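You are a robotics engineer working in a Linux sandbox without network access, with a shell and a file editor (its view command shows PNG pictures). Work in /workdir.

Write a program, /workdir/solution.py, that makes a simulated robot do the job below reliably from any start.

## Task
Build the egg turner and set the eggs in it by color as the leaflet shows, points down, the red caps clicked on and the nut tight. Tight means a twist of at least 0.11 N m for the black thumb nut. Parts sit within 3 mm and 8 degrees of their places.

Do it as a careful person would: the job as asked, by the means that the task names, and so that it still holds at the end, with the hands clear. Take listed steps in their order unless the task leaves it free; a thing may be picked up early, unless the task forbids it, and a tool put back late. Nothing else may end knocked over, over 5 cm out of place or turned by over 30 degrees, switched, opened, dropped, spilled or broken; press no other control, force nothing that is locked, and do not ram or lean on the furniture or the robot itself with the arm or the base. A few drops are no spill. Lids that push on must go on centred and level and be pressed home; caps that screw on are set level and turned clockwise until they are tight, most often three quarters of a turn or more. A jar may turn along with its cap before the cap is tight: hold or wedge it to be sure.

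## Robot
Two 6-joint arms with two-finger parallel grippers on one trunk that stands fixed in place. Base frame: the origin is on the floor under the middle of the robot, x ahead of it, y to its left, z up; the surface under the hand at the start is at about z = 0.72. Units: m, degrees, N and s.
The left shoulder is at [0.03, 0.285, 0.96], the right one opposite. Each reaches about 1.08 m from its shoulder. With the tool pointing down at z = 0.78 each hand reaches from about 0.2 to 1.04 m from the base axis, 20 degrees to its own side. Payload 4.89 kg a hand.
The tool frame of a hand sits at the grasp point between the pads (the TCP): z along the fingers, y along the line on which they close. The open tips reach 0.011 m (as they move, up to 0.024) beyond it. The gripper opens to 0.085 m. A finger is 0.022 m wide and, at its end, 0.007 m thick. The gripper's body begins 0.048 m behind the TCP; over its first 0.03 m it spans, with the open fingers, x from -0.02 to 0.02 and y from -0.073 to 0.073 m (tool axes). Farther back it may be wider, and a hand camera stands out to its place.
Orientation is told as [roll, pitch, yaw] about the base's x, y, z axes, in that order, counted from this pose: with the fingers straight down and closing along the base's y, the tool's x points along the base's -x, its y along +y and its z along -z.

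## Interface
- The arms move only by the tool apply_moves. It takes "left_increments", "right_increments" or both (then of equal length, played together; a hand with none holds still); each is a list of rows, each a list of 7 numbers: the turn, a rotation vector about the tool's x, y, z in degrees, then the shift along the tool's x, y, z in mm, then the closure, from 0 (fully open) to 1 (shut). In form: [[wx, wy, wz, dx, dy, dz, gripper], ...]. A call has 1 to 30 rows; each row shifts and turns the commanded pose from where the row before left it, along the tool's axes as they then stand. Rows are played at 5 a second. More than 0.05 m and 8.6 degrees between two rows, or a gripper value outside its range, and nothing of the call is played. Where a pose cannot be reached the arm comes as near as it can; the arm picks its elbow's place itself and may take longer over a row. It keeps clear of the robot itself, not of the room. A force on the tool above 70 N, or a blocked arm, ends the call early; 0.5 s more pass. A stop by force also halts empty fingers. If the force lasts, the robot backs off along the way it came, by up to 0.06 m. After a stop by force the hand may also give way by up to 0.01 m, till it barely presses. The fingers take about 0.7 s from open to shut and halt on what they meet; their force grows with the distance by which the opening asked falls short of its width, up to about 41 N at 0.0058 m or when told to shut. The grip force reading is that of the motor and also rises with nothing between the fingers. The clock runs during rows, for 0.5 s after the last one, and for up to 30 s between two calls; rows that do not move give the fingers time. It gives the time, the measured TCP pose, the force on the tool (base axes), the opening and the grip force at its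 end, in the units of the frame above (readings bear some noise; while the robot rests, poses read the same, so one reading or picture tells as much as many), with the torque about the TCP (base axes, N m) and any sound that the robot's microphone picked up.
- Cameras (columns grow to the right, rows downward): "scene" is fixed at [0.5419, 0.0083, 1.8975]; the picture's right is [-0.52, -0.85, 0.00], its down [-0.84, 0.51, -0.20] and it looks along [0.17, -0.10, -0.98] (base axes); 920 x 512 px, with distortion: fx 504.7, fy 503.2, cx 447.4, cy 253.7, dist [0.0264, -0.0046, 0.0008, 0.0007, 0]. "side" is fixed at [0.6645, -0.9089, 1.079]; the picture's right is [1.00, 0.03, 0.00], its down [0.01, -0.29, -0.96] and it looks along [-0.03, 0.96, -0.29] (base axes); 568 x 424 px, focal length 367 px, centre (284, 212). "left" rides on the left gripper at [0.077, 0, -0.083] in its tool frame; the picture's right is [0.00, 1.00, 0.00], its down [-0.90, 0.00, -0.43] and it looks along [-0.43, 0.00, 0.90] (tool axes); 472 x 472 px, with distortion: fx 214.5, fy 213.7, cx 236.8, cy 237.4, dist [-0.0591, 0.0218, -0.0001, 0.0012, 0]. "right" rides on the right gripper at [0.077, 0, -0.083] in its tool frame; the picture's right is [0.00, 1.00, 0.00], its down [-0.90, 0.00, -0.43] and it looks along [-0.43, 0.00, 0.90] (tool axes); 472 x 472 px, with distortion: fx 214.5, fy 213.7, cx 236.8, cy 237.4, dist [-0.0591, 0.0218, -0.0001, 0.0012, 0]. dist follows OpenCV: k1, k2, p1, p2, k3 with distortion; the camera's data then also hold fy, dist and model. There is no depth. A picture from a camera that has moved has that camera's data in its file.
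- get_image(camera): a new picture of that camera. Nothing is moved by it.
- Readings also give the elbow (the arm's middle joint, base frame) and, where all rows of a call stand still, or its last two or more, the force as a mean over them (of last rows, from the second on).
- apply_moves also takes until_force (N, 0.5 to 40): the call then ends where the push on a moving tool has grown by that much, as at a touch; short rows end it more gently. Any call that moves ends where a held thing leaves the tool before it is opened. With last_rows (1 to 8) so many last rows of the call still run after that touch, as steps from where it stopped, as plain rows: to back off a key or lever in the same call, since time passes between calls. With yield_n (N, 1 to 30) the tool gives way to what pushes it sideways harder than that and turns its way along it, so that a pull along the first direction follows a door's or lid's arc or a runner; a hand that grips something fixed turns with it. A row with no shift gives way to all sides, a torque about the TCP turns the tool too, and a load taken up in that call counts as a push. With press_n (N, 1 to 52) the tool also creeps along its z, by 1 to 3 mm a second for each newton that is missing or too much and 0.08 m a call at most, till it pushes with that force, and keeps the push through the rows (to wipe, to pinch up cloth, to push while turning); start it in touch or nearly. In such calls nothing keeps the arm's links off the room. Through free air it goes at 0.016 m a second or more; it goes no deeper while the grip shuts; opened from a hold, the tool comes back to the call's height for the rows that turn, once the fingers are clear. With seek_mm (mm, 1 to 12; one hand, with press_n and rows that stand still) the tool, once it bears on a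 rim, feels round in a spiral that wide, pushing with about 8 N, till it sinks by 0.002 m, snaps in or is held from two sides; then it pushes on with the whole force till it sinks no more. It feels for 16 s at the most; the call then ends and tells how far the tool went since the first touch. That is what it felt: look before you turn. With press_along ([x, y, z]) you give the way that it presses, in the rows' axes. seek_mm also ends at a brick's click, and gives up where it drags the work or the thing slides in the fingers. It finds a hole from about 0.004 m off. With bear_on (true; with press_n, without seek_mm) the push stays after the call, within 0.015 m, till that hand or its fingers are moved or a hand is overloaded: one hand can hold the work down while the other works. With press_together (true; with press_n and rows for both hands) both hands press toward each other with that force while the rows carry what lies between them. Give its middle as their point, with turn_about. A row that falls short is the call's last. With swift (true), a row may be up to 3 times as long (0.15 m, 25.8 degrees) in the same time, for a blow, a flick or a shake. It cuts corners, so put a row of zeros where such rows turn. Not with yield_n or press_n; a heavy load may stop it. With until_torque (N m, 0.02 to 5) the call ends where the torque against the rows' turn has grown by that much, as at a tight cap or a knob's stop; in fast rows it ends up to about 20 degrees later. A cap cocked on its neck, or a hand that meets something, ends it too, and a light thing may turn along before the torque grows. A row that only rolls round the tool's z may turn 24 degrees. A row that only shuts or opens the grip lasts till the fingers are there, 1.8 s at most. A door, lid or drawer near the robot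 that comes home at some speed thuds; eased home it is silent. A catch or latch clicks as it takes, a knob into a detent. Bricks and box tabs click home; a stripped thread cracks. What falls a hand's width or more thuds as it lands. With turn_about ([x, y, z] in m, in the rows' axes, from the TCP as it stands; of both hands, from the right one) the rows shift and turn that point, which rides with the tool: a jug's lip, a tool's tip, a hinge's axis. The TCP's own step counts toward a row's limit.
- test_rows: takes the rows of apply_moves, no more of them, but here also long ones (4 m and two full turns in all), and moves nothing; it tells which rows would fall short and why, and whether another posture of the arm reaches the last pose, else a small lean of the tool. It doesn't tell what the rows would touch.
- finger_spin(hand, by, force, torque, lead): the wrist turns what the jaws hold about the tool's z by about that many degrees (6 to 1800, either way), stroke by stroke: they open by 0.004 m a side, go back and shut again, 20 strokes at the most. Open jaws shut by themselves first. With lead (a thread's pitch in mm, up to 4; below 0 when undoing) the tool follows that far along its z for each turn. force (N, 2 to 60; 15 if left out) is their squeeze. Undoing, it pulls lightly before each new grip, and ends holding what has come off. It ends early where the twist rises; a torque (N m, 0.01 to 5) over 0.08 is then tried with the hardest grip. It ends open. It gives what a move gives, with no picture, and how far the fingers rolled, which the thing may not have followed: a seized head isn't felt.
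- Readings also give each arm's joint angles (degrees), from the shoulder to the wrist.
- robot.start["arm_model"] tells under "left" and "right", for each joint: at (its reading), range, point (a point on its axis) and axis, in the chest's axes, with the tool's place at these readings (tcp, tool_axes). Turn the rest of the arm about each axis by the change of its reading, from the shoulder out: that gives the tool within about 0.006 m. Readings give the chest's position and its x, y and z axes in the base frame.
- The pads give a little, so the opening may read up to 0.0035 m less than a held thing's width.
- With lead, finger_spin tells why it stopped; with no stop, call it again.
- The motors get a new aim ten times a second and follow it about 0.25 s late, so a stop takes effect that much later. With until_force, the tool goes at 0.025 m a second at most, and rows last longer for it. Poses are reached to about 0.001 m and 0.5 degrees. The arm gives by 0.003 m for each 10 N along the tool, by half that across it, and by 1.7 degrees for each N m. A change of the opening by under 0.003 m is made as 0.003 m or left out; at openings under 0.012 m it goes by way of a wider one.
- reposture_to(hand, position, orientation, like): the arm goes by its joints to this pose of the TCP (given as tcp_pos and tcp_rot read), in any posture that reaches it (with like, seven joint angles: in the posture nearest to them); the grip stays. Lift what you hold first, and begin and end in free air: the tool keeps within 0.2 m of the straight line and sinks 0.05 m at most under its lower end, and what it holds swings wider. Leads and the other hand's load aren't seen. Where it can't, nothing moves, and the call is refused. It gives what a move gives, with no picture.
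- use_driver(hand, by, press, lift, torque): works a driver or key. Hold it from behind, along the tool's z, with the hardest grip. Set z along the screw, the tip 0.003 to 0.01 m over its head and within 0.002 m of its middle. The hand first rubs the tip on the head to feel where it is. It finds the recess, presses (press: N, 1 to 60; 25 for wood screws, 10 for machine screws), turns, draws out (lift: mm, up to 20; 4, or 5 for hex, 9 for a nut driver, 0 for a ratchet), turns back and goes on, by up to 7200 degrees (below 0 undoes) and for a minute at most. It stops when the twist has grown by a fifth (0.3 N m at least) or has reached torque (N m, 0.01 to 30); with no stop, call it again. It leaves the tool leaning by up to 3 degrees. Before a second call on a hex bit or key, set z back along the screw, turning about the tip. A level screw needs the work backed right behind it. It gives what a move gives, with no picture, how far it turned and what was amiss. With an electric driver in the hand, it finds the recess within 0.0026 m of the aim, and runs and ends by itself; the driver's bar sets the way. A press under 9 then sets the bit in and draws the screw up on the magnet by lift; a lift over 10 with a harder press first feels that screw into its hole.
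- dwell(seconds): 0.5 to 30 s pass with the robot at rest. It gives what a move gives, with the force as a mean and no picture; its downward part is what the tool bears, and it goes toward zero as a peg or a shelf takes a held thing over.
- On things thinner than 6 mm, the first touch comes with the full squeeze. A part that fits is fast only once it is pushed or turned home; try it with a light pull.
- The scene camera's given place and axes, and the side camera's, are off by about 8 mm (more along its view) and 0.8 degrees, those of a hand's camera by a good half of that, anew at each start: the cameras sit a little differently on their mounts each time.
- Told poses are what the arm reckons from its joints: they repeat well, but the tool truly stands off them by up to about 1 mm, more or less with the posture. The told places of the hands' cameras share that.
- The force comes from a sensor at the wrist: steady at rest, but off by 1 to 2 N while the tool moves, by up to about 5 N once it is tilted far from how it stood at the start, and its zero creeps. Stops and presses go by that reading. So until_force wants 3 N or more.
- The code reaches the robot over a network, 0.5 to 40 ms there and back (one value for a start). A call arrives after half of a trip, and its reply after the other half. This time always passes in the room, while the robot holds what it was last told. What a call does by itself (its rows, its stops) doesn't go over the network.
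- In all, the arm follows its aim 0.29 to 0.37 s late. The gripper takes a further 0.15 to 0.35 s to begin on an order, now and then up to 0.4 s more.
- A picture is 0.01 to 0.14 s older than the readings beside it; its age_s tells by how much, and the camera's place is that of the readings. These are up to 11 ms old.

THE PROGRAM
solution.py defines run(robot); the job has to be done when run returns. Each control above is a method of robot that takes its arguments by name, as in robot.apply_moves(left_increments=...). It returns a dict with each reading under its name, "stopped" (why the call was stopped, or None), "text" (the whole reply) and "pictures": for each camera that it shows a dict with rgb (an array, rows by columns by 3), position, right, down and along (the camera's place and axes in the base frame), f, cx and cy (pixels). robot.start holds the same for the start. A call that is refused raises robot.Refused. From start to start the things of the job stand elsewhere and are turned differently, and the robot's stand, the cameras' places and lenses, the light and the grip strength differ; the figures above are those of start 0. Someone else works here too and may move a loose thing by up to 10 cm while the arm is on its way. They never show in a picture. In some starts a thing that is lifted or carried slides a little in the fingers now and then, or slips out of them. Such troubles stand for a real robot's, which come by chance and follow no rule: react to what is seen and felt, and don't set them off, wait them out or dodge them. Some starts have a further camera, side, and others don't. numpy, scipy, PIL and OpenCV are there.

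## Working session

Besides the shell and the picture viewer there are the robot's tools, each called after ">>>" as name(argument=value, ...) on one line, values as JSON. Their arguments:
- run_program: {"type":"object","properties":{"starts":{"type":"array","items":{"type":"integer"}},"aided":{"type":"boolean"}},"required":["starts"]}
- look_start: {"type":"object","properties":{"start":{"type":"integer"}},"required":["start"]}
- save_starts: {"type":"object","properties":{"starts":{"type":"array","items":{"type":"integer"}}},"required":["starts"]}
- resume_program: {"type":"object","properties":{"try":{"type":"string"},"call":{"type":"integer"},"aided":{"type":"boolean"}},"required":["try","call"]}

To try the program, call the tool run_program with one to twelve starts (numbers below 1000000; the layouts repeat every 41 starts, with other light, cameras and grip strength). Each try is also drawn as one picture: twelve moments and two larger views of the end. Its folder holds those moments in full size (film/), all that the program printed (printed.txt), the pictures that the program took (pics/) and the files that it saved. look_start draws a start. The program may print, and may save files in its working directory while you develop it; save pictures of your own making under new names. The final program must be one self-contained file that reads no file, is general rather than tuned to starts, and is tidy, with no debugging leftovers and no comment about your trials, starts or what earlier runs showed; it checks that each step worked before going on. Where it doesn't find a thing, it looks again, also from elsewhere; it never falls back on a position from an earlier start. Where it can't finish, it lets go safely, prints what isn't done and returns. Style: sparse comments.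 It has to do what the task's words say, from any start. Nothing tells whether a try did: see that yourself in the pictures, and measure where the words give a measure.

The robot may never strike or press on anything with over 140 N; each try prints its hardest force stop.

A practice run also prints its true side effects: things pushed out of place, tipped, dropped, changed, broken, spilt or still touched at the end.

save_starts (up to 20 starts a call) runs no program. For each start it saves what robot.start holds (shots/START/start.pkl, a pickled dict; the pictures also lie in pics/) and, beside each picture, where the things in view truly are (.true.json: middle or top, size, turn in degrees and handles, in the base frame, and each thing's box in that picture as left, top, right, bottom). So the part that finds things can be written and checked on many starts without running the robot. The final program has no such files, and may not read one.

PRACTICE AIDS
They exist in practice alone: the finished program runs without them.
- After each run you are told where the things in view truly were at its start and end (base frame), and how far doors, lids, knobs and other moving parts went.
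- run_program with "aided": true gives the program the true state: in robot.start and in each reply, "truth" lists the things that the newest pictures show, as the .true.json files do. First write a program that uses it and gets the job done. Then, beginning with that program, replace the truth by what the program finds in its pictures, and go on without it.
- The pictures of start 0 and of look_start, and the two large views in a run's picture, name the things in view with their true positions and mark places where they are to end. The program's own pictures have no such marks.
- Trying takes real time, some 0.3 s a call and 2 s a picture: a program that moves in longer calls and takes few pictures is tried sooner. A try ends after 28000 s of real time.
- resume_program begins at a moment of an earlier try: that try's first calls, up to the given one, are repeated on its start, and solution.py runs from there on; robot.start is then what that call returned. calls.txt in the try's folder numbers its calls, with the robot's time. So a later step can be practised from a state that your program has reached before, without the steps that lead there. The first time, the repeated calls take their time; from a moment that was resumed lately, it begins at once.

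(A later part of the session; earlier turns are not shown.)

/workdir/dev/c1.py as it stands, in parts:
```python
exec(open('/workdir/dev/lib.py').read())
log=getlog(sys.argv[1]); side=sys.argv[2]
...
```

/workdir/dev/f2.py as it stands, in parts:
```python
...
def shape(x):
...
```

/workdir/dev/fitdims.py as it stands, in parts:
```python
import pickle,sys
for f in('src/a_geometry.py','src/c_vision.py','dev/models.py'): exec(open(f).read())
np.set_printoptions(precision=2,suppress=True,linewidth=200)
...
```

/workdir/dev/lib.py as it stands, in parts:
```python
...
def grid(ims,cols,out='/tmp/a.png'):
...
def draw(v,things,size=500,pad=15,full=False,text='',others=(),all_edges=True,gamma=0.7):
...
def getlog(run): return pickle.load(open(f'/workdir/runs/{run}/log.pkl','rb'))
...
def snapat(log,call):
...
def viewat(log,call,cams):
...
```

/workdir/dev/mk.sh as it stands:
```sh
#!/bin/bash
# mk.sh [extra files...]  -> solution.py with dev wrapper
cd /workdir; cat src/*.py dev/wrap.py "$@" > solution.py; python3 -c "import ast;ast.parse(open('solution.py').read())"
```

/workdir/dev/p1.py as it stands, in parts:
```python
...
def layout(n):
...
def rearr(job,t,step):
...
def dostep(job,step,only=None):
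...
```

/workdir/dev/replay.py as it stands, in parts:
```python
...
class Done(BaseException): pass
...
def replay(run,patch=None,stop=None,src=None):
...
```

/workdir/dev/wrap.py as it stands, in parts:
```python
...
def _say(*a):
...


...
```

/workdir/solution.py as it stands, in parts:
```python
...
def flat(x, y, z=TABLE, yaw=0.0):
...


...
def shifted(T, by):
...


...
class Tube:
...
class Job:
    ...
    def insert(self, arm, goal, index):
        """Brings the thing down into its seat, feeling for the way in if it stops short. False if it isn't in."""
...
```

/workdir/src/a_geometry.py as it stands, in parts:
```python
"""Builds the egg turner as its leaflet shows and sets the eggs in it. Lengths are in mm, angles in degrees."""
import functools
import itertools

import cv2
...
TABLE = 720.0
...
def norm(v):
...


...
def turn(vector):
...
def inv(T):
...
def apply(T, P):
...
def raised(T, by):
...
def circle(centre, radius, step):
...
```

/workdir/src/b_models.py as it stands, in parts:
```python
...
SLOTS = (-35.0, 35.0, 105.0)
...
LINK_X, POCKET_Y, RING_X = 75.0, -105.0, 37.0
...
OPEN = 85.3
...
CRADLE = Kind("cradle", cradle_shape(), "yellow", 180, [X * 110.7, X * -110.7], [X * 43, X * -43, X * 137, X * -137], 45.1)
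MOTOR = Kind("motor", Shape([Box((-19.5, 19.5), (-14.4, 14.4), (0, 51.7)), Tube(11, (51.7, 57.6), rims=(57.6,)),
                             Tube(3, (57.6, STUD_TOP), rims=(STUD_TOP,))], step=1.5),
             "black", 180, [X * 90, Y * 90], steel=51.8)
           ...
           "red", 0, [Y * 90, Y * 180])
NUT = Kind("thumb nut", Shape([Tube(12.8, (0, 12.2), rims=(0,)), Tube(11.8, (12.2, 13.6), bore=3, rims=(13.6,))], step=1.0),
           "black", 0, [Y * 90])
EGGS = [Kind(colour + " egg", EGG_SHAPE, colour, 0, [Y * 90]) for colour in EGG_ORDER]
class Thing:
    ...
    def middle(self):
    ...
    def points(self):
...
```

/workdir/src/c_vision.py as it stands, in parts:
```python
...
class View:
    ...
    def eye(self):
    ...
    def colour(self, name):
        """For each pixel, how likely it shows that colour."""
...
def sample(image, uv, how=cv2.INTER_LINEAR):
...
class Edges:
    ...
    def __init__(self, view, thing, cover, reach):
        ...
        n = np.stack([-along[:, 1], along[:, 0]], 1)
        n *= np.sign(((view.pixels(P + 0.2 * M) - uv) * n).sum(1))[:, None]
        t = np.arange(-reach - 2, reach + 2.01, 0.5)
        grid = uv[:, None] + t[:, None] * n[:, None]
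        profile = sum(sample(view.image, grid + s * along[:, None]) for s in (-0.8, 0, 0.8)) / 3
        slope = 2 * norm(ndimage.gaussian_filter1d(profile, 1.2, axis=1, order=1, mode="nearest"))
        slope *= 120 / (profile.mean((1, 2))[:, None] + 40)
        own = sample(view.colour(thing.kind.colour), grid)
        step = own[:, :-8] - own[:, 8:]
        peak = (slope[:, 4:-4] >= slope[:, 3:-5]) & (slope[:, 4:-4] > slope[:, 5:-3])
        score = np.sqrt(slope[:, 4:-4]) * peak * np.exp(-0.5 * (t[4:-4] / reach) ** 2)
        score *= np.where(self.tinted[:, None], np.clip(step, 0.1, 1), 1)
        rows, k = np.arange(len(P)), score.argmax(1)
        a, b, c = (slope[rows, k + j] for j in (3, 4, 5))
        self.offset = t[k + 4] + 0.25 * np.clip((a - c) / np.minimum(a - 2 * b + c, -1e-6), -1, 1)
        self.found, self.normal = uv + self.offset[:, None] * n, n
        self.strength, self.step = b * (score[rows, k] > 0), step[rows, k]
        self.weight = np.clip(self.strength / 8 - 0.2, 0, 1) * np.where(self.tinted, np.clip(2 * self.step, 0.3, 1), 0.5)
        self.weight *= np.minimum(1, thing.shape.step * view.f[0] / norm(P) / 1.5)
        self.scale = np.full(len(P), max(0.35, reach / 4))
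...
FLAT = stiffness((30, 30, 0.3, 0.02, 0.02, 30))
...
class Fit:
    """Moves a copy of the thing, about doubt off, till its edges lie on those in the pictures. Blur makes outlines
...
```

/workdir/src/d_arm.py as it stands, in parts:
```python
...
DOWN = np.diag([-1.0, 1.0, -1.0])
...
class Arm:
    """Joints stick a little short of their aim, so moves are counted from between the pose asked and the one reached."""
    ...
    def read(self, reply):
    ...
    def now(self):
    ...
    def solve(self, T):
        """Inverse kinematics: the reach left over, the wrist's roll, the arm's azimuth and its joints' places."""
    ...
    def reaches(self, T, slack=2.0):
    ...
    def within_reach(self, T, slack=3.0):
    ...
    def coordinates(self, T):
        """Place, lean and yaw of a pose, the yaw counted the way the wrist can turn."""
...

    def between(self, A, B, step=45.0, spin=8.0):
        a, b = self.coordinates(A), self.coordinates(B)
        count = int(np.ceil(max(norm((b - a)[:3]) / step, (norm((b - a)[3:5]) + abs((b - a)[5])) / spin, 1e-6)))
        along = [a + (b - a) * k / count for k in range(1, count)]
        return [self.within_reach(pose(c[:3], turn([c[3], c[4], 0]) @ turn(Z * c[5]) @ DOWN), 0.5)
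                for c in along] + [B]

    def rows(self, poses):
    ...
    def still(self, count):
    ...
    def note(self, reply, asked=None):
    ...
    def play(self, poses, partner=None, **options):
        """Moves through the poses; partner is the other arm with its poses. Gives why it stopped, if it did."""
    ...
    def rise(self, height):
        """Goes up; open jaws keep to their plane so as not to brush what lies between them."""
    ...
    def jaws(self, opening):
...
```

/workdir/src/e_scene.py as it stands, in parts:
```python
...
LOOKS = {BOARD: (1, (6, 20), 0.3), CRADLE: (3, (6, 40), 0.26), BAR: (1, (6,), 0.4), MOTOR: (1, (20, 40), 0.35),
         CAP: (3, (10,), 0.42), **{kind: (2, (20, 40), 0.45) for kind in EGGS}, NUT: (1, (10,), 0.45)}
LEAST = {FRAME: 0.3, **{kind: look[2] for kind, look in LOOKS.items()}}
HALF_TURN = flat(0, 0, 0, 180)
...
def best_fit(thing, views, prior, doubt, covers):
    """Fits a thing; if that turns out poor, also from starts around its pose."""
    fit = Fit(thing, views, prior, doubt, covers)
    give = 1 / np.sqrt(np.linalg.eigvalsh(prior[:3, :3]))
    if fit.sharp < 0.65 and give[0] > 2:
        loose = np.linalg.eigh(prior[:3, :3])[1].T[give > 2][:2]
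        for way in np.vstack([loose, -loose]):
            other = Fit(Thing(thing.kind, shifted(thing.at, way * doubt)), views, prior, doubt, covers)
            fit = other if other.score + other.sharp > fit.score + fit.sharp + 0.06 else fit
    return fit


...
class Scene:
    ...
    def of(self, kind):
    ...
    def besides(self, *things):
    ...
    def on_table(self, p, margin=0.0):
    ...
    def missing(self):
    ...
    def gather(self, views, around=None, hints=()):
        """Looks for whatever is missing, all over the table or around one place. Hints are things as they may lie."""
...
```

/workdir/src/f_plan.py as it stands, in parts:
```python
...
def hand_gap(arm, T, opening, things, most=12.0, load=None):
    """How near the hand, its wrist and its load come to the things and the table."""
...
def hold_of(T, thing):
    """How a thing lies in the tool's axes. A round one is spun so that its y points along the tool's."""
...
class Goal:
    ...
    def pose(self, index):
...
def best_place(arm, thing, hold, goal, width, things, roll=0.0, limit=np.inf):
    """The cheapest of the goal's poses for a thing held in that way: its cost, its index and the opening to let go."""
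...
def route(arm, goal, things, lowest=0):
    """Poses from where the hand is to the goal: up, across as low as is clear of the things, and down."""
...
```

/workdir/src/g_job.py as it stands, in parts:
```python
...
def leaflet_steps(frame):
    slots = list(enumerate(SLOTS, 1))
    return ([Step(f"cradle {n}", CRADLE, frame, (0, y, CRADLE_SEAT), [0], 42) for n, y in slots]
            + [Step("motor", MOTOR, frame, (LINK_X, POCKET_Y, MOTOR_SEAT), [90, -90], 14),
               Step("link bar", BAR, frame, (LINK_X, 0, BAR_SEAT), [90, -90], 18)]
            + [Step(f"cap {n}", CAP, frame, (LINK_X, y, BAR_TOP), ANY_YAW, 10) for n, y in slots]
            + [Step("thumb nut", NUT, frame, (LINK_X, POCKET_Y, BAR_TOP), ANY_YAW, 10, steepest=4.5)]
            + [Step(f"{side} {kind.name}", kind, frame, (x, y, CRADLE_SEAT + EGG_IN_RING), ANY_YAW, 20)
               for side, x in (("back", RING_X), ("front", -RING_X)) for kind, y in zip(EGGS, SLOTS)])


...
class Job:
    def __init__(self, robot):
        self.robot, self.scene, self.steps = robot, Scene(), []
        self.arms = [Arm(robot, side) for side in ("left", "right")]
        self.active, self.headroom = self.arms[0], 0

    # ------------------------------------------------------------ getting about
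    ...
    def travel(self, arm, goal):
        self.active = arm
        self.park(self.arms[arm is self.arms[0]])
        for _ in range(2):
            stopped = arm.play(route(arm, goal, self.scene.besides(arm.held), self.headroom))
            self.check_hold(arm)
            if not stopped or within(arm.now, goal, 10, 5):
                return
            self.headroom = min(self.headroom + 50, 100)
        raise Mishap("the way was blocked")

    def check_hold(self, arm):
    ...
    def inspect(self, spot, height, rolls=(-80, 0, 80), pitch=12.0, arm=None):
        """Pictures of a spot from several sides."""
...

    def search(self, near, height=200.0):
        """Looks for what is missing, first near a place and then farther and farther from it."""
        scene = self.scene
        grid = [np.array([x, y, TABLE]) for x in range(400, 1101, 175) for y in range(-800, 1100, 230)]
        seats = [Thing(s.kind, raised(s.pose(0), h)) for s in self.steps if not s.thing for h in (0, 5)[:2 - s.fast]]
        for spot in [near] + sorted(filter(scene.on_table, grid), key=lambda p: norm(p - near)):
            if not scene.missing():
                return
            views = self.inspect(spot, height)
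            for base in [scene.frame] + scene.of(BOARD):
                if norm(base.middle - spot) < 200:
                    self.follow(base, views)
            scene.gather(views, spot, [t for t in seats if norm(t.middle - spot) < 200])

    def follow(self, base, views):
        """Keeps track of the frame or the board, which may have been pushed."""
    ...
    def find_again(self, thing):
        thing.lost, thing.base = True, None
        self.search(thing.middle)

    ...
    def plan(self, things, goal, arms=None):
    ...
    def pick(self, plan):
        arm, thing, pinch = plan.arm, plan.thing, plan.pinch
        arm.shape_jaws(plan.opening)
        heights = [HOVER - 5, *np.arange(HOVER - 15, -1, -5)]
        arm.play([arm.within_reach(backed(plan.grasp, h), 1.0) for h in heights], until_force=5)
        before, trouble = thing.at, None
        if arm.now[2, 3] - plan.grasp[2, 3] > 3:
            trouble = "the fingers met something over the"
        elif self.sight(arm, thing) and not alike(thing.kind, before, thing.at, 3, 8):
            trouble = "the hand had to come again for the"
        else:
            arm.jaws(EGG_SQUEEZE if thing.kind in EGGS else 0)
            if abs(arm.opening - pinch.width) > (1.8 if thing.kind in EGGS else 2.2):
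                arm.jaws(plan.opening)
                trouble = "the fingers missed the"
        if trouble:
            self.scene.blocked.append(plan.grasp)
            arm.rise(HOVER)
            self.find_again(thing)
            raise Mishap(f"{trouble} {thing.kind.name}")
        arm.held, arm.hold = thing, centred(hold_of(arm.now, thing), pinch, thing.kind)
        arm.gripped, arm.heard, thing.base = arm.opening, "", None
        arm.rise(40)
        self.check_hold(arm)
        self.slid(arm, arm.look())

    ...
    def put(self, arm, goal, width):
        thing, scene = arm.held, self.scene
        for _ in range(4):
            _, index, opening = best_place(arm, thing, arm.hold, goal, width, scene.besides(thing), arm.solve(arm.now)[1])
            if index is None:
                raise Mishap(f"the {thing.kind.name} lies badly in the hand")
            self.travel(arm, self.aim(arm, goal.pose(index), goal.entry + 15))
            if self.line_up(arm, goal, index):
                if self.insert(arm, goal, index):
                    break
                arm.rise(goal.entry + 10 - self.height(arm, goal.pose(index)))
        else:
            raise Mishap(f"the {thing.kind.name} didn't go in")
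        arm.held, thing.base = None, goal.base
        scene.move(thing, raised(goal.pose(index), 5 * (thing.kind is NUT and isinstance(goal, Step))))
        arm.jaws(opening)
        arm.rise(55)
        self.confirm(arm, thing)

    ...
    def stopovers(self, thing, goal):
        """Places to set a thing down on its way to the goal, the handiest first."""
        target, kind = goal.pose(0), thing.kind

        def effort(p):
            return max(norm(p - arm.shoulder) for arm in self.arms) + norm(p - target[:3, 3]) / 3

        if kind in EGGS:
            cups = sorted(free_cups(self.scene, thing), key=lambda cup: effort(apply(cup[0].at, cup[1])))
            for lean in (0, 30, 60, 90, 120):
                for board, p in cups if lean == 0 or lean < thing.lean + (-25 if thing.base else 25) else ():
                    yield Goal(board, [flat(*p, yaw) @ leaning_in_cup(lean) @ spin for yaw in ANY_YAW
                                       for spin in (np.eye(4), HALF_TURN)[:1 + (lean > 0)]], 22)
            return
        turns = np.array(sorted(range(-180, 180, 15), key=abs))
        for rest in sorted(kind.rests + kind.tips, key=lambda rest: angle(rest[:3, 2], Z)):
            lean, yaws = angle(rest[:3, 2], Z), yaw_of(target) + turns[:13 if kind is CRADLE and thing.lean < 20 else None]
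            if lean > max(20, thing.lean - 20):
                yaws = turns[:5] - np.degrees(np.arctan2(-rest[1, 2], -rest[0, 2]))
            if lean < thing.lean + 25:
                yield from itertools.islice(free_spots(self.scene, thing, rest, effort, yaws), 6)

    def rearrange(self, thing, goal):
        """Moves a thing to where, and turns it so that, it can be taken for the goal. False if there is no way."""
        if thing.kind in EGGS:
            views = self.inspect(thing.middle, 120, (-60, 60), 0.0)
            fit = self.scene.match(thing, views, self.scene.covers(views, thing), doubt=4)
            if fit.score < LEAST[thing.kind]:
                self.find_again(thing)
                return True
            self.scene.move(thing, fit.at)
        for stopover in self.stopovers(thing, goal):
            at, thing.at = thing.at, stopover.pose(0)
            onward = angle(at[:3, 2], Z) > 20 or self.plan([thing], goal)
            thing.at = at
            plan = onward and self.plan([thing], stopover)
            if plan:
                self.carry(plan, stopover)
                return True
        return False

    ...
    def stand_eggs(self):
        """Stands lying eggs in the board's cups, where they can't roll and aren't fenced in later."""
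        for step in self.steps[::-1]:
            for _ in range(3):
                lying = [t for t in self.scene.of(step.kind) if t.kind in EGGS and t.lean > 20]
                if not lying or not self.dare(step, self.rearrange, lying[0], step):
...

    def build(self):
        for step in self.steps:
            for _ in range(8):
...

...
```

```bash
cd /workdir && cat > /tmp/e1.py <<'EOF'
import sys; sys.path.insert(0,'/workdir/dev'); from ed import sub
sub('src/b_models.py',
("Tube(12.8, (0, 12.2), rims=(0,)), Tube(11.8","Tube(12.8, (0, 12.2)), Tube(11.8"))
sub('src/c_vision.py',
("""        step = own[:, :-8] - own[:, 8:]
""","""        step = own[:, :-8] - own[:, 8:]
        if thing.kind.colour == "brown":
            step = np.maximum(step, 0.2 * sample(view.colour("wood"), grid[:, :-8]))
"""))
sub('src/e_scene.py',
("""    if fit.sharp < 0.65 and give[0] > 2:
        loose = np.linalg.eigh(prior[:3, :3])[1].T[give > 2][:2]
        for way in np.vstack([loose, -loose]):
            other = Fit(Thing(thing.kind, shifted(thing.at, way * doubt)), views, prior, doubt, covers)
            fit = other if other.score + other.sharp > fit.score + fit.sharp + 0.06 else fit
    return fit
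""","""    starts = []
    if fit.sharp < 0.65 and give[0] > 2:
        loose = np.linalg.eigh(prior[:3, :3])[1].T[give > 2][:2]
        starts = [shifted(thing.at, way * doubt) for way in np.vstack([loose, -loose])]
    if fit.sharp < 0.8 and thing.kind is MOTOR and prior is FLAT and thing.lean < 20:
        starts += [fit.at @ flat(0, 0, 0, yaw) for yaw in range(30, 180, 30)]
    for at in starts:
        other = Fit(Thing(thing.kind, at), views, prior, doubt, covers)
        fit = other if other.score + other.sharp > fit.score + fit.sharp + 0.06 else fit
    return fit
"""))
EOF
python3 /tmp/e1.py; cat > dev/sv.py <<'EOF'
# survey regression: sv.py run...
import sys; sys.path.insert(0,'/workdir/dev'); from replay import *
import time
for run in sys.argv[1:]:
    def patch(G):
        S=G['Scene']; acc=S.accept; out=G['OUT']={}
        def accept(self,fits,least):
            before=set(map(id,self.things)); acc(self,fits,least)
            if fits: out[fits[0][0].thing.kind.name]=' '.join(('%.2f/%.2f(%.2f)' if any(f.thing is t for t in self.things) else '[%.2f/%.2f(%.2f)]')%(f.score,f.sharp,v) for f,v in fits[:5])
        S.accept=accept
        def search(j,*a): G['J']=j; raise Done()
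        G['Job'].search=search; G['Job'].finish=lambda j:None
    t=time.time(); G=replay(run,patch,src='/workdir/solution.py'); S=G['J'].scene
    print(run,'missing',[k.name for k in S.missing()],'motor',[(t.middle[:2].round().tolist(),round(G['yaw_of'](t.at))) for t in S.of(G['MOTOR'])],'%.0fs'%(time.time()-t))
    for k in ('motor','brown egg','thumb nut'): print('    ',k,G['OUT'].get(k))
EOF
dev/mk.sh; (python3 dev/sv.py 012_start67 012_start47 012_start55 014_start9 > /tmp/o1.txt & python3 dev/sv.py 012_start77 012_start45 012_start58 014_start8 > /tmp/o2.txt; wait; cat /tmp/o1.txt /tmp/o2.txt)
```

```text
012_start67 missing [] motor [([593.0, -372.0], 172)] 32s
     motor 0.76/0.82(0.61) [0.14/0.36(0.43)] [0.10/0.41(0.47)] [0.08/0.28(0.41)] [0.05/0.42(0.35)]
     brown egg 0.71/0.89(0.48) 0.56/0.81(0.48) [0.23/0.41(0.29)] [0.17/0.42(0.28)]
     thumb nut 0.93/0.96(0.65) [0.15/0.32(0.38)] [0.05/0.33(0.34)]
012_start47 missing [] motor [([884.0, -223.0], 99)] 25s
     motor 0.81/0.92(0.66) [0.28/0.46(0.37)] [0.13/0.42(0.46)] [0.14/0.31(0.44)]
     brown egg 0.70/0.71(0.66) 0.69/0.71(0.53) [0.23/0.48(0.33)] [0.29/0.45(0.26)] [0.22/0.47(0.31)]
     thumb nut 0.73/0.91(0.53) [0.49/0.57(0.57)]
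012_start55 missing [] motor [([878.0, -325.0], 9)] 28s
     motor 0.85/0.89(0.68) [0.20/0.39(0.50)] [0.21/0.35(0.47)] [0.14/0.41(0.45)]
     brown egg 0.92/0.98(0.62) 0.86/0.90(0.56)
     thumb nut 0.92/0.94(0.68) [0.38/0.40(0.47)] [0.17/0.50(0.50)]
014_start9 missing [] motor [([646.0, -389.0], 30)] 26s
     motor 0.77/0.90(0.63) [0.39/0.56(0.44)] [0.22/0.41(0.46)] [0.12/0.46(0.48)] [0.09/0.31(0.52)]
     brown egg 0.96/0.96(0.71) 0.71/0.77(0.43) [0.33/0.51(0.28)] [0.27/0.49(0.33)] [0.32/0.53(0.26)]
     thumb nut 0.79/0.91(0.64) [0.29/0.43(0.44)] [0.18/0.31(0.50)]
012_start77 missing [] motor [([675.0, -358.0], -118)] 27s
     motor 0.83/0.86(0.59) [0.14/0.47(0.48)] [0.10/0.45(0.38)]
     brown egg 0.80/0.93(0.59) 0.83/0.91(0.53)
     thumb nut 0.82/0.93(0.72) [0.23/0.35(0.34)]
012_start45 missing [] motor [([538.0, -311.0], 123)] 26s
     motor 0.64/0.75(0.64) [0.14/0.37(0.44)] [0.08/0.35(0.38)] [0.07/0.45(0.44)] [0.04/0.48(0.43)]
     brown egg 0.82/0.86(0.62) 0.73/0.75(0.61)
     thumb nut 0.75/0.88(0.73) [0.16/0.46(0.37)]
012_start58 missing [] motor [([867.0, -477.0], 18)] 31s
     motor 0.89/0.91(0.57) [0.09/0.47(0.53)] [0.10/0.41(0.44)]
     brown egg 0.78/0.80(0.71) 0.86/0.89(0.62) [0.41/0.52(0.28)] [0.29/0.52(0.26)]
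     thumb nut 0.91/0.92(0.58) [0.46/0.55(0.40)] [0.01/0.73(0.54)]
014_start8 missing [] motor [([618.0, -345.0], 41)] 30s
     motor 0.64/0.82(0.66) [0.13/0.47(0.41)] [0.12/0.57(0.43)] [0.10/0.48(0.43)] [0.10/0.37(0.46)]
     brown egg 0.74/0.77(0.64) 0.80/0.84(0.58)
     thumb nut 0.84/0.86(0.71)
```

```bash
cd /workdir && cat >> src/f_plan.py <<'EOF'


def low_route(arm, goal, things, cell=10.0):
    """Poses that keep a fragile load just over whatever lies below it and go round what is tall, so that it can't
    fall far. None if there is no such way."""
    start, load, middle = arm.now, apply(arm.hold, arm.held.shape.few), apply(arm.hold, arm.held.shape.centre)
    ends = np.array([apply(T, middle)[:2] for T in (start, goal)])
    first, last = arm.coordinates(start), arm.coordinates(goal)

    def room(T, most):
        return hand_gap(arm, raised(T, 5.5), arm.opening, things, most, load)

    spare = np.array([room(start, 9.0), room(goal, 9.0)])

    @functools.lru_cache(None)
    def lowest(node):
        p = ends[0] + cell * np.array(node)
        far = norm(ends - p)
        R = arm.pose_at(first + (last - first) * far[0] / max(far.sum(), 1e-6))[:3, :3]
        T, wanted = pose(np.r_[p - (R @ middle)[:2], TABLE - (load @ R[2]).min()], R), min(9.0, *(spare + 0.3 * far))
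        if (p < ends.min(0) - 190).any() or (p > ends.max(0) + 190).any() or not arm.reaches(raised(T, 20), -2.0):
            return np.inf, T
        height = 3.5
        while height < 150 and (gap := room(raised(T, height), wanted)) < wanted:
            height += max(wanted - gap, 1.0 + max(0.0, height - 30) / 3)
        return height, raised(T, height)

    target = tuple(np.round((ends[1] - ends[0]) / cell).astype(int))
    queue, paths = [(0.0, 0.0, ((0, 0),))], {}
    while queue and target not in paths:
        _, cost, path = heapq.heappop(queue)
        if paths.setdefault(path[-1], path) is path:
            for step in itertools.product((-1, 0, 1), repeat=2):
                node = (path[-1][0] + step[0], path[-1][1] + step[1])
                if node not in paths and lowest(node)[0] < 150:
                    new = cost + np.hypot(*step) * (1 + (lowest(node)[0] / 14) ** 2 + max(0.0, lowest(node)[0] - 36))
                    heapq.heappush(queue, (new + norm(np.subtract(node, target)), new, path + (node,)))
    if target not in paths:
        return None
    poses = [start] + [lowest(node)[1] for node in paths[target][1:-1]] + [goal]
    heights = np.array([apply(T, middle)[2] for T in poses])
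    poses = [raised(T, by) for T, by in zip(poses, ndimage.maximum_filter1d(heights, 3) - heights)]
    return [T for A, B in zip([start] + poses, poses + [goal]) for T in arm.between(A, B, 15.0, 5.0)]
EOF
cat > /tmp/e1.py <<'EOF'
import sys; sys.path.insert(0,'/workdir/dev'); from ed import sub
sub('src/a_geometry.py',("import functools\nimport itertools\n","import collections\nimport functools\nimport heapq\nimport itertools\n"))
sub('src/d_arm.py',
("""    def between(self, A, B, step=45.0, spin=8.0):
""","""    @staticmethod
    def pose_at(c):
        return pose(c[:3], turn([c[3], c[4], 0]) @ turn(Z * c[5]) @ DOWN)

    def between(self, A, B, step=45.0, spin=8.0):
"""),
("""        along = [a + (b - a) * k / count for k in range(1, count)]
        return [self.within_reach(pose(c[:3], turn([c[3], c[4], 0]) @ turn(Z * c[5]) @ DOWN), 0.5)
                for c in along] + [B]
""","""        return [self.within_reach(self.pose_at(a + (b - a) * k / count), 0.5) for k in range(1, count)] + [B]
"""))
sub('src/e_scene.py',("**{kind: (2, (20, 40), 0.45) for kind in EGGS}, NUT: (1, (10,), 0.45)}","**{kind: (2, (20, 40), 0.48) for kind in EGGS}, NUT: (1, (10,), 0.53)}"))
sub('src/g_job.py',
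("""ANY_YAW, 20)
               for side, x in (("back", RING_X), ("front", -RING_X)) for kind, y in zip(EGGS, SLOTS)])""",
"""ANY_YAW, 14.5)
               for kind, y in zip(EGGS[::-1], SLOTS[::-1]) for side, x in (("back", RING_X), ("front", -RING_X))])"""),
("""        self.active, self.headroom = self.arms[0], 0
""","""        self.active, self.headroom, self.searches = self.arms[0], 0, collections.Counter()
"""),
("""        for _ in range(2):
            stopped = arm.play(route(arm, goal, self.scene.besides(arm.held), self.headroom))
""","""        for again in range(2):
            things, fragile = self.scene.besides(arm.held), arm.held and arm.held.kind in EGGS and not again
            stopped = arm.play(fragile and low_route(arm, goal, things) or route(arm, goal, things, self.headroom))
"""),
("""    def search(self, near, height=200.0):
        \"\"\"Looks for what is missing, first near a place and then farther and farther from it.\"\"\"""",
"""    def search(self, near):
        \"\"\"Looks for what is missing, first near a place and then farther and farther from it, twice at most.\"\"\""""),
("""            if not scene.missing():
                return
            views = self.inspect(spot, height)
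""","""            earlier = min((self.searches[kind] for kind in scene.missing()), default=2)
            if earlier >= 2:
                return
            views = self.inspect(spot, (200, 150)[earlier])
"""),
("""            scene.gather(views, spot, [t for t in seats if norm(t.middle - spot) < 200])
""","""            scene.gather(views, spot, [t for t in seats if norm(t.middle - spot) < 200])
        self.searches.update(scene.missing())
"""),
("""        thing.lost, thing.base = True, None
        self.search""","""        thing.lost, thing.base, self.searches[thing.kind] = True, None, 0
        self.search"""),
("""        arm.rise(40)
        self.check_hold(arm)
        self.slid""","""        arm.rise(4 if thing.kind in EGGS else 40)
        self.check_hold(arm)
        self.slid"""),
("""        thing, scene = arm.held, self.scene
        for _ in range(4):
""","""        thing, scene, hover = arm.held, self.scene, goal.entry + (3 if arm.held.kind in EGGS else 15)
        for _ in range(4):
"""),
("goal.pose(index), goal.entry + 15))","goal.pose(index), hover))"),
("arm.rise(goal.entry + 10 - self.height(arm, goal.pose(index)))","arm.rise(max(0.0, hover - self.height(arm, goal.pose(index))))"),
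("for spin in (np.eye(4), HALF_TURN)[:1 + (lean > 0)]], 22)","for spin in (np.eye(4), HALF_TURN)[:1 + (lean > 0)]], 14.5)"),
("            if fit.score < LEAST[thing.kind]:\n                self.find_again","            if fit.sharp < 0.6:\n                self.find_again"),
("for step in self.steps[::-1]:","for step in self.steps:"))
EOF
python3 /tmp/e1.py; cat > dev/p2.py <<'EOF'
# low_route dry run: p2.py "[layouts]"
import sys; _a=sys.argv; __name__='x'; exec(open('/workdir/dev/p1.py').read())
IM=[]
def dry(job,plan,goal):
    arm,thing=plan.arm,plan.thing; hold=hold_of(plan.grasp,thing); S=job.scene
    _,i,o=best_place(arm,thing,hold,goal,plan.pinch.width,S.besides(thing),arm.solve(plan.grasp)[1]); s=''
    if thing.kind in EGGS:
        arm.reading=raised(plan.grasp,4); arm.held,arm.hold,arm.opening=thing,hold,42.5; t=time.time()
        P=low_route(arm,raised(goal.pose(i),goal.entry+3)@inv(hold),S.besides(thing)); t=time.time()-t; arm.held=None
        if P is None: s='NONE'
        else:
            load=apply(hold,thing.shape.few); h=np.array([apply(T,load)[:,2].min()-TABLE for T in P])
            fine=[T for A,B in zip(P,P[1:]) for T in arm.between(A,B,3.0)]
            g=[hand_gap(arm,T,42.5,S.besides(thing),9.,load) for T in fine[2:]]
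            s=f'(n{len(P)} h{h.max():.0f} hi{(h>38).sum()} g{min(g):.1f} {t:.0f}s)'
            im=np.full((400,400,3),255,np.uint8); px=lambda Q:np.c_[200-(Q[:,1]-S.frame.at[1,3]+100)/2.2,200-(Q[:,0]-S.frame.at[0,3]+30)/2.2].astype(int)
            for x in S.besides(thing):
                for p in px(apply(x.at,x.shape.points[::2])): cv2.circle(im,tuple(map(int,p)),0,(120,120,120))
            for p,k in zip(px(np.array([(T@hold)[:3,3] for T in P])),h): cv2.circle(im,tuple(map(int,p)),2,(0,160,0) if k<15 else (0,0,255) if k<38 else (255,0,0),-1)
            IM.append(im)
    thing.at=goal.pose(i); thing.base=goal.base; T=thing.at@inv(hold); arm.reading=raised(T,55); job.active=arm
    return arm.side[0].upper()+s
for n in eval(_a[1]):
    job,ok=layout(n); S=job.scene; job.steps=leaflet_steps(S.frame); pre=[]
    for step in job.steps:
        for k in range(2):
            L=[t for t in S.of(step.kind) if t.kind in EGGS and t.lean>20]
            if L: pre.append(rearr(job,L[0],step) or 'FAIL')
    out=[dostep(job,step) for step in job.steps]
    print(n,*pre,'|',*out[9:],'FAIL' if 'FAIL' in ''.join(out) else '',flush=True)
if len(_a)>2: grid(IM[:15],5)
EOF
(python3 dev/p2.py "[4,17]" show > /tmp/o1.txt 2>&1 & python3 dev/p2.py "[14,19,36]" > /tmp/o2.txt 2>&1; wait; cat /tmp/o1.txt /tmp/o2.txt)
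```

```text
4 L(n25 h28 hi0 g3.6 3s)> R(n53 h28 hi0 g3.5 10s)> | R(n112 h32 hi0 g3.5 16s) R(n74 h32 hi0 g3.5 15s) R(n29 h33 hi0 g3.5 12s) R(n31 h32 hi0 g3.5 11s) R(n24 h32 hi0 g3.5 10s) R(n31 h33 hi0 g2.9 7s) 
17 | L(n67 h33 hi0 g4.7 12s) R(n84 h33 hi0 g4.0 15s) L(n31 h33 hi0 g3.5 12s) R(n46 h33 hi0 g4.0 11s) R(n23 h32 hi0 g3.5 5s) R(n23 h32 hi0 g4.4 5s) 
14 L(n17 h34 hi0 g-0.4 1s)> | R(n82 h32 hi0 g3.5 17s) R(n56 h32 hi0 g2.9 16s) R(n36 h33 hi0 g3.6 11s) R(n46 h32 hi0 g3.9 13s) R(n23 h32 hi0 g3.5 12s) R(n21 h33 hi0 g2.9 6s) 
19 R(n26 h31 hi0 g3.5 4s)> R(n8 h29 hi0 g9.0 0s)> | L(n74 h32 hi0 g3.5 17s) L(n75 h33 hi0 g3.9 17s) L(n32 h32 hi0 g3.5 15s) R(n47 h33 hi0 g4.0 12s) R(n24 h32 hi0 g3.5 5s) R(n28 h32 hi0 g3.5 5s) 
36 | L(n68 h32 hi0 g3.5 12s) L(n80 h33 hi0 g2.7 11s) L(n39 h32 hi0 g3.5 7s) R(n40 h32 hi0 g3.5 9s) R(n22 h32 hi0 g3.5 4s) R(n27 h32 hi0 g3.5 5s) 
```

View /tmp/a.png

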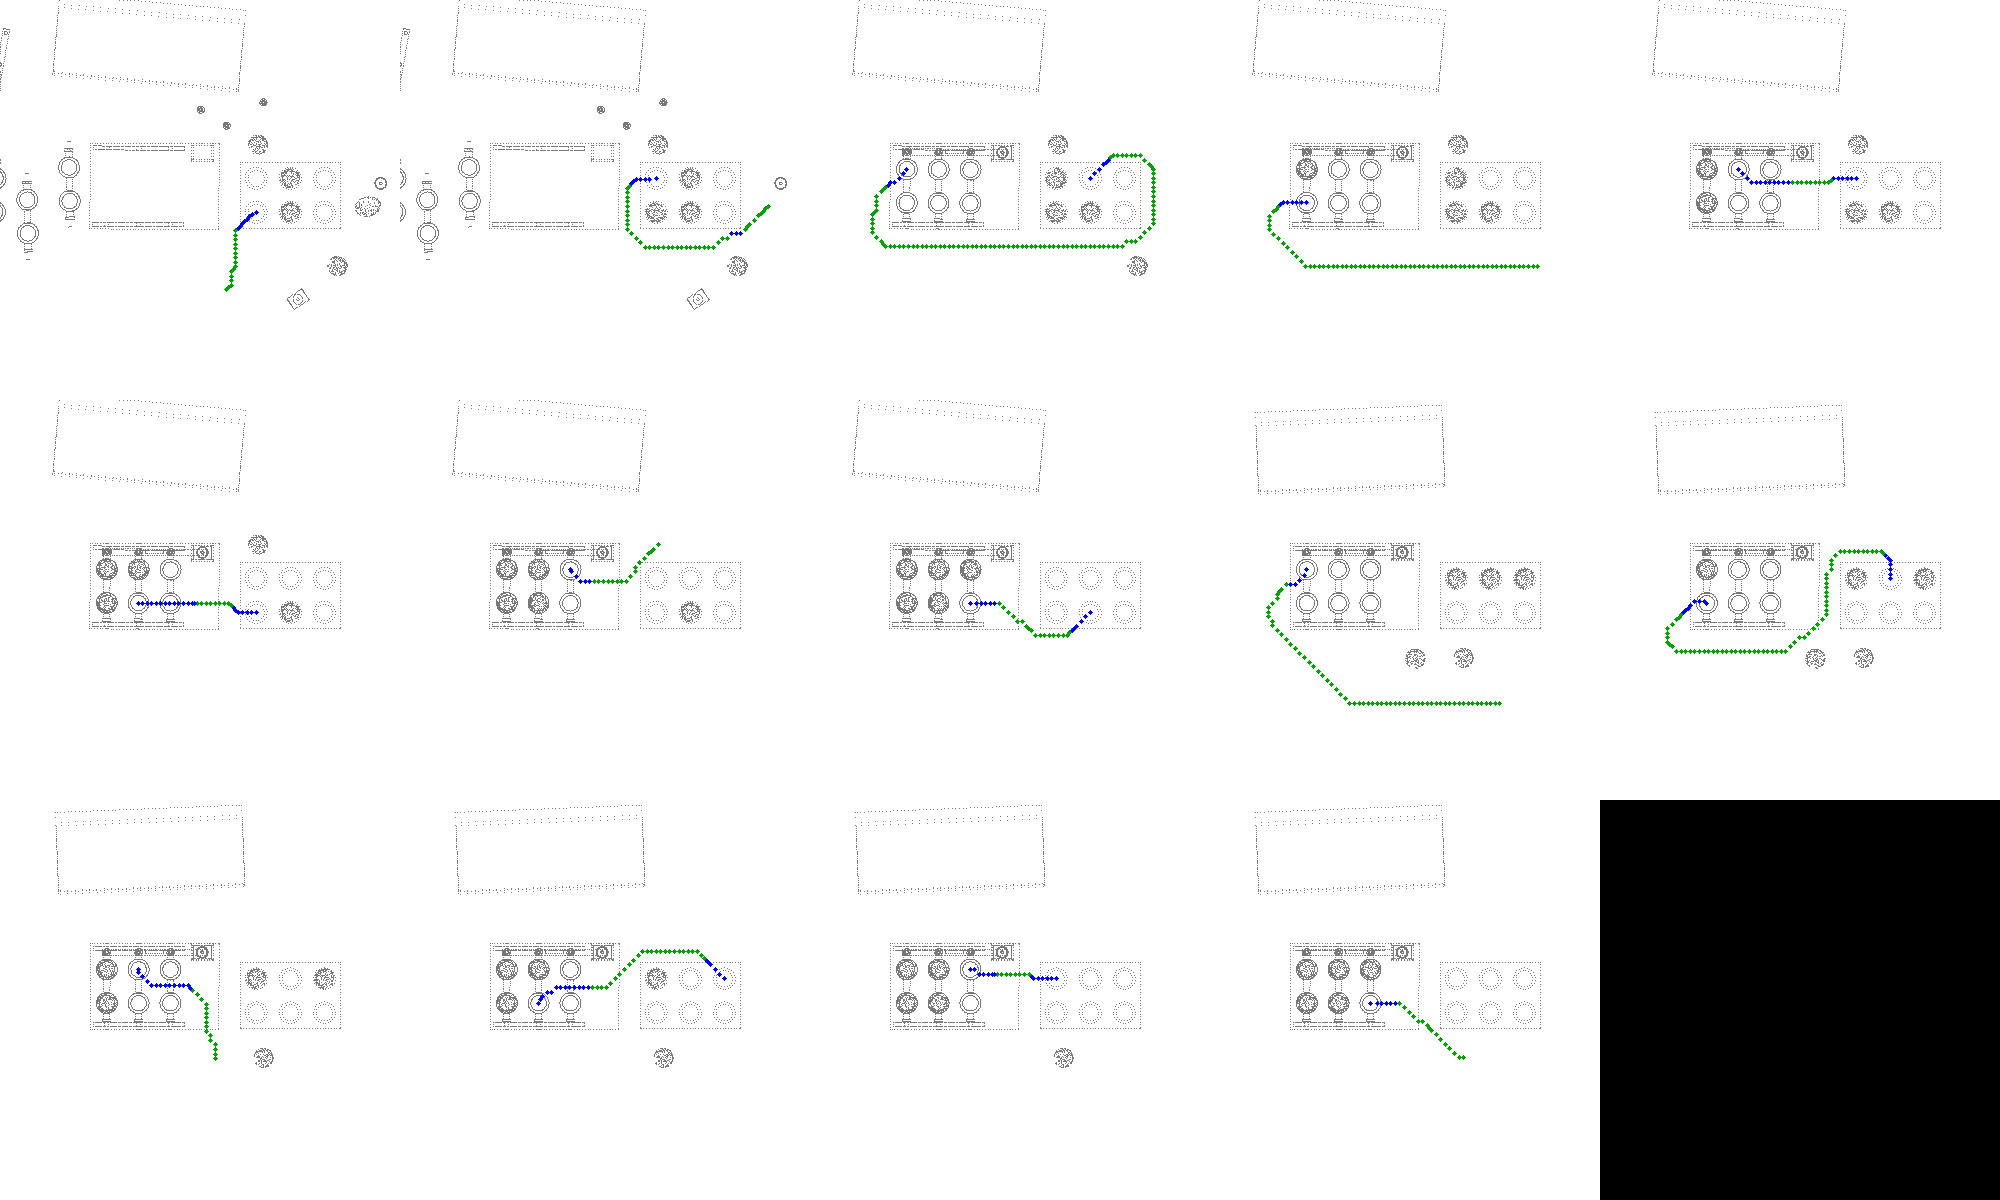

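```bash
cd /workdir && cat > /tmp/e1.py <<'EOF'
import sys; sys.path.insert(0,'/workdir/dev'); from ed import sub
sub('src/f_plan.py',
("def low_route(arm, goal, things, cell=10.0):","def low_route(arm, goal, scene, cell=11.0):"),
("""    first, last = arm.coordinates(start), arm.coordinates(goal)

    def room""","""    first, last, things = arm.coordinates(start), arm.coordinates(goal), scene.besides(arm.held)

    def room"""),
("""        if (p < ends.min(0) - 190).any() or (p > ends.max(0) + 190).any() or not arm.reaches(raised(T, 20), -2.0):
""","""        if not scene.on_table(p, min(70.0, far.min() - 30)) or not arm.reaches(raised(T, 20), -2.0):
"""),
("(lowest(node)[0] / 14) ** 2","(lowest(node)[0] / 21) ** 2"))
sub('src/g_job.py',
("""            things, fragile = self.scene.besides(arm.held), arm.held and arm.held.kind in EGGS and not again
            stopped = arm.play(fragile and low_route(arm, goal, things) or route(arm, goal, things, self.headroom))
""","""            low = arm.held and arm.held.kind in EGGS and not again and low_route(arm, goal, self.scene)
            stopped = arm.play(low or route(arm, goal, self.scene.besides(arm.held), self.headroom))
"""))
sub('dev/p2.py',("@inv(hold),S.besides(thing)); t=","@inv(hold),S); t="))
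EOF
python3 /tmp/e1.py; (python3 dev/p2.py "[4,17,30]" > /tmp/o1.txt 2>&1 & python3 dev/p2.py "[2,3,33]" > /tmp/o2.txt 2>&1; wait; cat /tmp/o1.txt /tmp/o2.txt)
cat > dev/sab.py <<'EOF'


# deliberate drops, to practise the recovery
_DROPS = {'cradle': [2], 'motor': [1], 'link bar': [1], 'cap': [1, 5], 'thumb nut': [1], 'brown egg': [1], 'blue egg': [2], 'white egg': [2]}
_N, _play, _travel, _ARMED = collections.Counter(), Arm.play, Job.travel, []
def _trav(j, arm, goal):
    if arm.held:
        _N[arm.held.kind.name] += 1
        if _N[arm.held.kind.name] in _DROPS.get(arm.held.kind.name, ()): _ARMED.append(arm)
    return _travel(j, arm, goal)
def _sab(arm, poses, partner=None, **o):
    if arm not in _ARMED: return _play(arm, poses, partner, **o)
    _ARMED.clear(); rng = np.random.default_rng(int(abs(arm.now[0, 3]) * 1000))
    rows = arm.rows(poses); k = int(len(rows) * rng.uniform(0.25, 1.0)); rows = (rows + arm.still(6))[:k + 3]
    for i in range(max(k - 1, 0), len(rows)): rows[i] = rows[i][:6] + [float(1 - (arm.gripped + 8) / OPEN)]
    rows += [[0] * 6 + [rows[-1][6]]] * 3
    for s in range(0, len(rows), 30): arm.note(arm.robot.apply_moves(**{arm.side + '_increments': rows[s:s + 30]}))
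    _say('### DROPPED', arm.held.kind.name, arm.held.middle, arm.heard)
    arm.jaws(OPEN * (1 - arm.closure)); return 'left the tool'
Job.travel, Arm.play = _trav, _sab
EOF
dev/mk.sh dev/sab.py
```

```text
4 L(n25 h28 hi0 g3.8 1s)> R(n41 h33 hi0 g3.4 4s)> | R(n68 h35 hi0 g3.5 15s) R(n75 h32 hi0 g3.5 10s) R(n29 h32 hi0 g3.9 13s) R(n29 h33 hi0 g3.5 7s) R(n28 h32 hi0 g3.6 3s) R(n38 h32 hi0 g3.5 4s) 
17 | L(n80 h32 hi0 g3.5 11s) R(n55 h32 hi0 g3.5 13s) L(n35 h32 hi0 g4.1 11s) R(n54 h33 hi0 g3.9 10s) R(n22 h33 hi0 g3.5 9s) R(n33 h32 hi0 g3.5 3s) 
30 | R(n50 h33 hi0 g3.5 15s) R(n64 h33 hi0 g3.6 10s) R(n43 h32 hi0 g3.5 10s) R(n56 h39 hi4 g3.5 9s) R(n20 h33 hi0 g3.9 6s) R(n27 h32 hi0 g3.5 3s) 
2 R(n44 h31 hi0 g3.5 4s)> R(n9 h29 hi0 g9.0 0s)> | R(n59 h32 hi0 g3.5 14s) R(n68 h33 hi0 g3.5 11s) R(n30 h32 hi0 g3.5 11s) R(n37 h32 hi0 g3.3 7s) R(n28 h32 hi0 g3.5 4s) R(n35 h32 hi0 g3.5 3s) 
3 R(n40 h35 hi0 g4.6 4s)> R(n11 h29 hi0 g9.0 0s)> | R(n55 h33 hi0 g3.5 10s) R(n71 h32 hi0 g3.5 7s) R(n41 h32 hi0 g3.6 6s) R(n31 h33 hi0 g3.5 6s) R(n25 h32 hi0 g3.5 3s) R(n39 h32 hi0 g3.3 4s) 
33 | L(n79 h32 hi0 g4.3 10s) L(n80 h32 hi0 g3.2 12s) L(n37 h32 hi0 g3.9 8s) RNONE R(n25 h32 hi0 g3.3 3s) R(n35 h32 hi0 g3.4 5s) 
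```

>>> run_program(starts=[1,8], aided=true)

```text
start 1: the program ran to its end; ended at 292 s after 146 calls; force stops 0; side effects: none; picture: runs/015_start1/film.png
truly, at the start (base frame, m): yellow egg cradle middle [0.931, 0.246, 0.752], turned -6.0 degrees; yellow egg cradle middle [0.72, 0.215, 0.752], turned 96.0 degrees; yellow egg cradle middle [0.882, 0.391, 0.752], turned -92.0 degrees; turner motor middle [0.906, -0.318, 0.758], turned 82.0 degrees; blue link bar middle [0.663, 0.457, 0.731], turned -153.0 degrees; brown setting egg middle [0.803, -0.295, 0.758], turned -90.0 degrees; brown setting egg middle [0.546, -0.284, 0.748], turned -167.0 degrees; blue setting egg middle [0.728, -0.22, 0.758], turned -90.0 degrees; blue setting egg middle [0.803, -0.37, 0.758], turned -90.0 degrees; white setting egg middle [0.869, -0.228, 0.748], turned 8.0 degrees; white setting egg middle [0.593, -0.362, 0.741], turned 171.0 degrees; red pin cap middle [0.948, 0.05, 0.728], turned -92.0 degrees; red pin cap middle [0.929, -0.118, 0.728], turned 47.0 degrees; red pin cap middle [0.954, -0.172, 0.728], turned 14.0 degrees; black thumb nut middle [0.735, -0.527, 0.727], turned 18.0 degrees; six-cup egg board middle [0.765, -0.295, 0.732], turned -90.0 degrees
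truly, at the end (base frame, m): yellow egg cradle middle [0.856, 0.133, 0.76], turned -51.0 degrees; yellow egg cradle middle [0.79, 0.036, 0.772], turned -90.0 degrees; yellow egg cradle middle [0.791, -0.035, 0.772], turned -90.0 degrees; turner motor middle [0.906, -0.318, 0.758], turned 82.0 degrees; blue link bar middle [0.663, 0.457, 0.731], turned -153.0 degrees; brown setting egg middle [0.803, -0.295, 0.758], turned -90.0 degrees; brown setting egg middle [0.546, -0.284, 0.748], turned -167.0 degrees; blue setting egg middle [0.728, -0.22, 0.758], turned -90.0 degrees; blue setting egg middle [0.803, -0.37, 0.758], turned -90.0 degrees; white setting egg middle [0.869, -0.228, 0.748], turned 8.0 degrees; white setting egg middle [0.803, -0.22, 0.758], turned -167.0 degrees; red pin cap middle [0.948, 0.05, 0.728], turned -92.0 degrees; red pin cap middle [0.929, -0.118, 0.728], turned 47.0 degrees; red pin cap middle [0.954, -0.172, 0.728], turned 14.0 degrees; black thumb nut middle [0.735, -0.527, 0.727], turned 18.0 degrees
cradle 2: the cradle slipped out
cradle 3: no cradle can be reached
cradle 3: no cradle can be reached
cradle 3: no cradle can be reached
cradle 3: no cradle can be reached
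cradle 3: no cradle can be reached
cradle 3: no cradle can be reached
cradle 3: no cradle can be reached
cradle 3: no cradle can be reached
not done: cradle 3, motor, link bar, cap 1, cap 2, cap 3, thumb nut, back brown egg, front brown egg, back blue egg, front blue egg, back white egg, front white egg

start 8: the program ran to its end; ended at 361 s after 176 calls; force stops 0; side effects: none; picture: runs/015_start8/film.png
truly, at the start (base frame, m): yellow egg cradle middle [0.616, 0.365, 0.752], turned 16.0 degrees; yellow egg cradle middle [0.904, 0.408, 0.752], turned 52.0 degrees; yellow egg cradle middle [0.662, 0.587, 0.752], turned 93.0 degrees; turner motor middle [0.618, -0.345, 0.758], turned -139.0 degrees; blue link bar middle [0.95, 0.514, 0.731], turned 1.0 degrees; brown setting egg middle [0.803, -0.195, 0.758], turned -90.0 degrees; brown setting egg middle [0.58, -0.133, 0.748], turned 171.0 degrees; blue setting egg middle [0.623, 0.0, 0.748], turned 48.0 degrees; blue setting egg middle [0.803, -0.27, 0.758], turned -90.0 degrees; white setting egg middle [0.803, -0.12, 0.758], turned -90.0 degrees; white setting egg middle [0.728, -0.195, 0.758], turned -90.0 degrees; red pin cap middle [0.935, 0.074, 0.728], turned -176.0 degrees; red pin cap middle [0.949, -0.123, 0.728], turned -103.0 degrees; red pin cap middle [0.933, -0.013, 0.728], turned -12.0 degrees; black thumb nut middle [0.71, -0.351, 0.727], turned -30.0 degrees; six-cup egg board middle [0.765, -0.195, 0.732], turned -90.0 degrees
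truly, at the end (base frame, m): yellow egg cradle middle [0.79, 0.065, 0.772], turned -90.0 degrees; yellow egg cradle middle [0.791, 0.205, 0.772], turned -90.0 degrees; yellow egg cradle middle [0.79, 0.135, 0.772], turned -90.0 degrees; turner motor middle [0.962, -0.025, 0.735], turned -52.0 degrees; blue link bar middle [0.95, 0.514, 0.731], turned 1.0 degrees; brown setting egg middle [0.803, -0.195, 0.758], turned -90.0 degrees; brown setting egg middle [0.58, -0.133, 0.748], turned 171.0 degrees; blue setting egg middle [0.623, 0.0, 0.748], turned 48.0 degrees; blue setting egg middle [0.803, -0.27, 0.758], turned -90.0 degrees; white setting egg middle [0.803, -0.12, 0.758], turned -90.0 degrees; white setting egg middle [0.728, -0.195, 0.758], turned -90.0 degrees; red pin cap middle [0.935, 0.074, 0.728], turned -176.0 degrees; red pin cap middle [0.949, -0.123, 0.728], turned -103.0 degrees; red pin cap middle [0.933, -0.012, 0.728], turned -12.0 degrees; black thumb nut middle [0.71, -0.351, 0.727], turned -30.0 degrees
cradle 2: the cradle slipped out
solution.py:704: RuntimeWarning: overflow encountered in multiply
  gap = cv2.distanceTransform((d >= 0.1).astype(np.uint8), cv2.DIST_L2, 3) * self.cell
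motor: the motor slipped out
motor: no motor can be reached
motor: no motor can be reached
motor: no motor can be reached
motor: no motor can be reached
motor: no motor can be reached
motor: no motor can be reached
motor: no motor can be reached
not done: motor, link bar, cap 1, cap 2, cap 3, thumb nut, back brown egg, front brown egg, back blue egg, front blue egg, back white egg, front white egg
```

```bash
cd /workdir
for s in 1 8; do grep -n "DROPPED\|  add \|MISHAP" runs/015_start$s/trace.txt | tail -22 | cut -c1-140 | grep -v "^[0-9]*:\[20 " | head -9; done; ls runs/015_start1/film runs/015_start8/film | tail -3; grep -n "search" runs/015_start1/trace.txt | tail -1; grep -n "search" runs/015_start8/trace.txt | tail -1
```

```text
51:[66 146.3] ### DROPPED cradle [815.05  72.63 854.55] thud
54:[74 157.7]   add cradle [855.16 132.08 759.57] lean 0 yaw 39
55:[74 157.7] !!! MISHAP the cradle slipped out
74:[97 199.9]   add cradle [855.29 131.96 759.68] lean 0 yaw 39
75:[97 199.9] !!! MISHAP no cradle can be reached
80:[103 210.0]   add cradle [855.27 132.05 759.63] lean 0 yaw 39
81:[103 210.0] !!! MISHAP no cradle can be reached
86:[109 221.1]   add cradle [855.17 132.19 759.61] lean 0 yaw 39
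87:[109 221.1] !!! MISHAP no cradle can be reached
37:[45 95.4] ### DROPPED cradle [802.16 166.47 854.81] 
40:[53 107.0]   add cradle [797.9  271.59 739.67] lean 105 yaw 26
41:[53 107.0] !!! MISHAP the cradle slipped out
69:[93 184.7]   add cradle [514.5   -7.76 752.68] lean 0 yaw 64
91:[119 241.0] ### DROPPED motor [863.26  -3.94 795.41] 
94:[127 252.8]   add motor [959.76 -25.77 734.14] lean 90 yaw -52
95:[127 252.8] !!! MISHAP the motor slipped out
99:[133 265.6]   add motor [960.06 -25.92 734.16] lean 90 yaw -53
100:[133 265.6] !!! MISHAP no motor can be reached
09_259s.png
10_308s.png
11_361s.png
114:[133 264.6]  search [855.25 132.14 759.64] ['cradle']
128:[163 328.2]  search [959.84 -26.12 734.17] ['motor']
```

```bash
cd /workdir && cat > /tmp/t1.py <<'EOF'
exec(open('/workdir/dev/lib.py').read())
ims=[]
for run,call,calls,kind in (('015_start1',97,(93,95,97),CRADLE),('015_start8',127,(123,125,127),MOTOR)):
    log=getlog(run); S,cams=snapat(log,call); t=max(S.of(kind),key=lambda t:t.middle[0])
    for c in calls: ims.append(draw(viewat(log,c,cams),[t],480,pad=70,all_edges=False))
grid(ims,3)
EOF
python3 /tmp/t1.py
```

```text
(no output)
```

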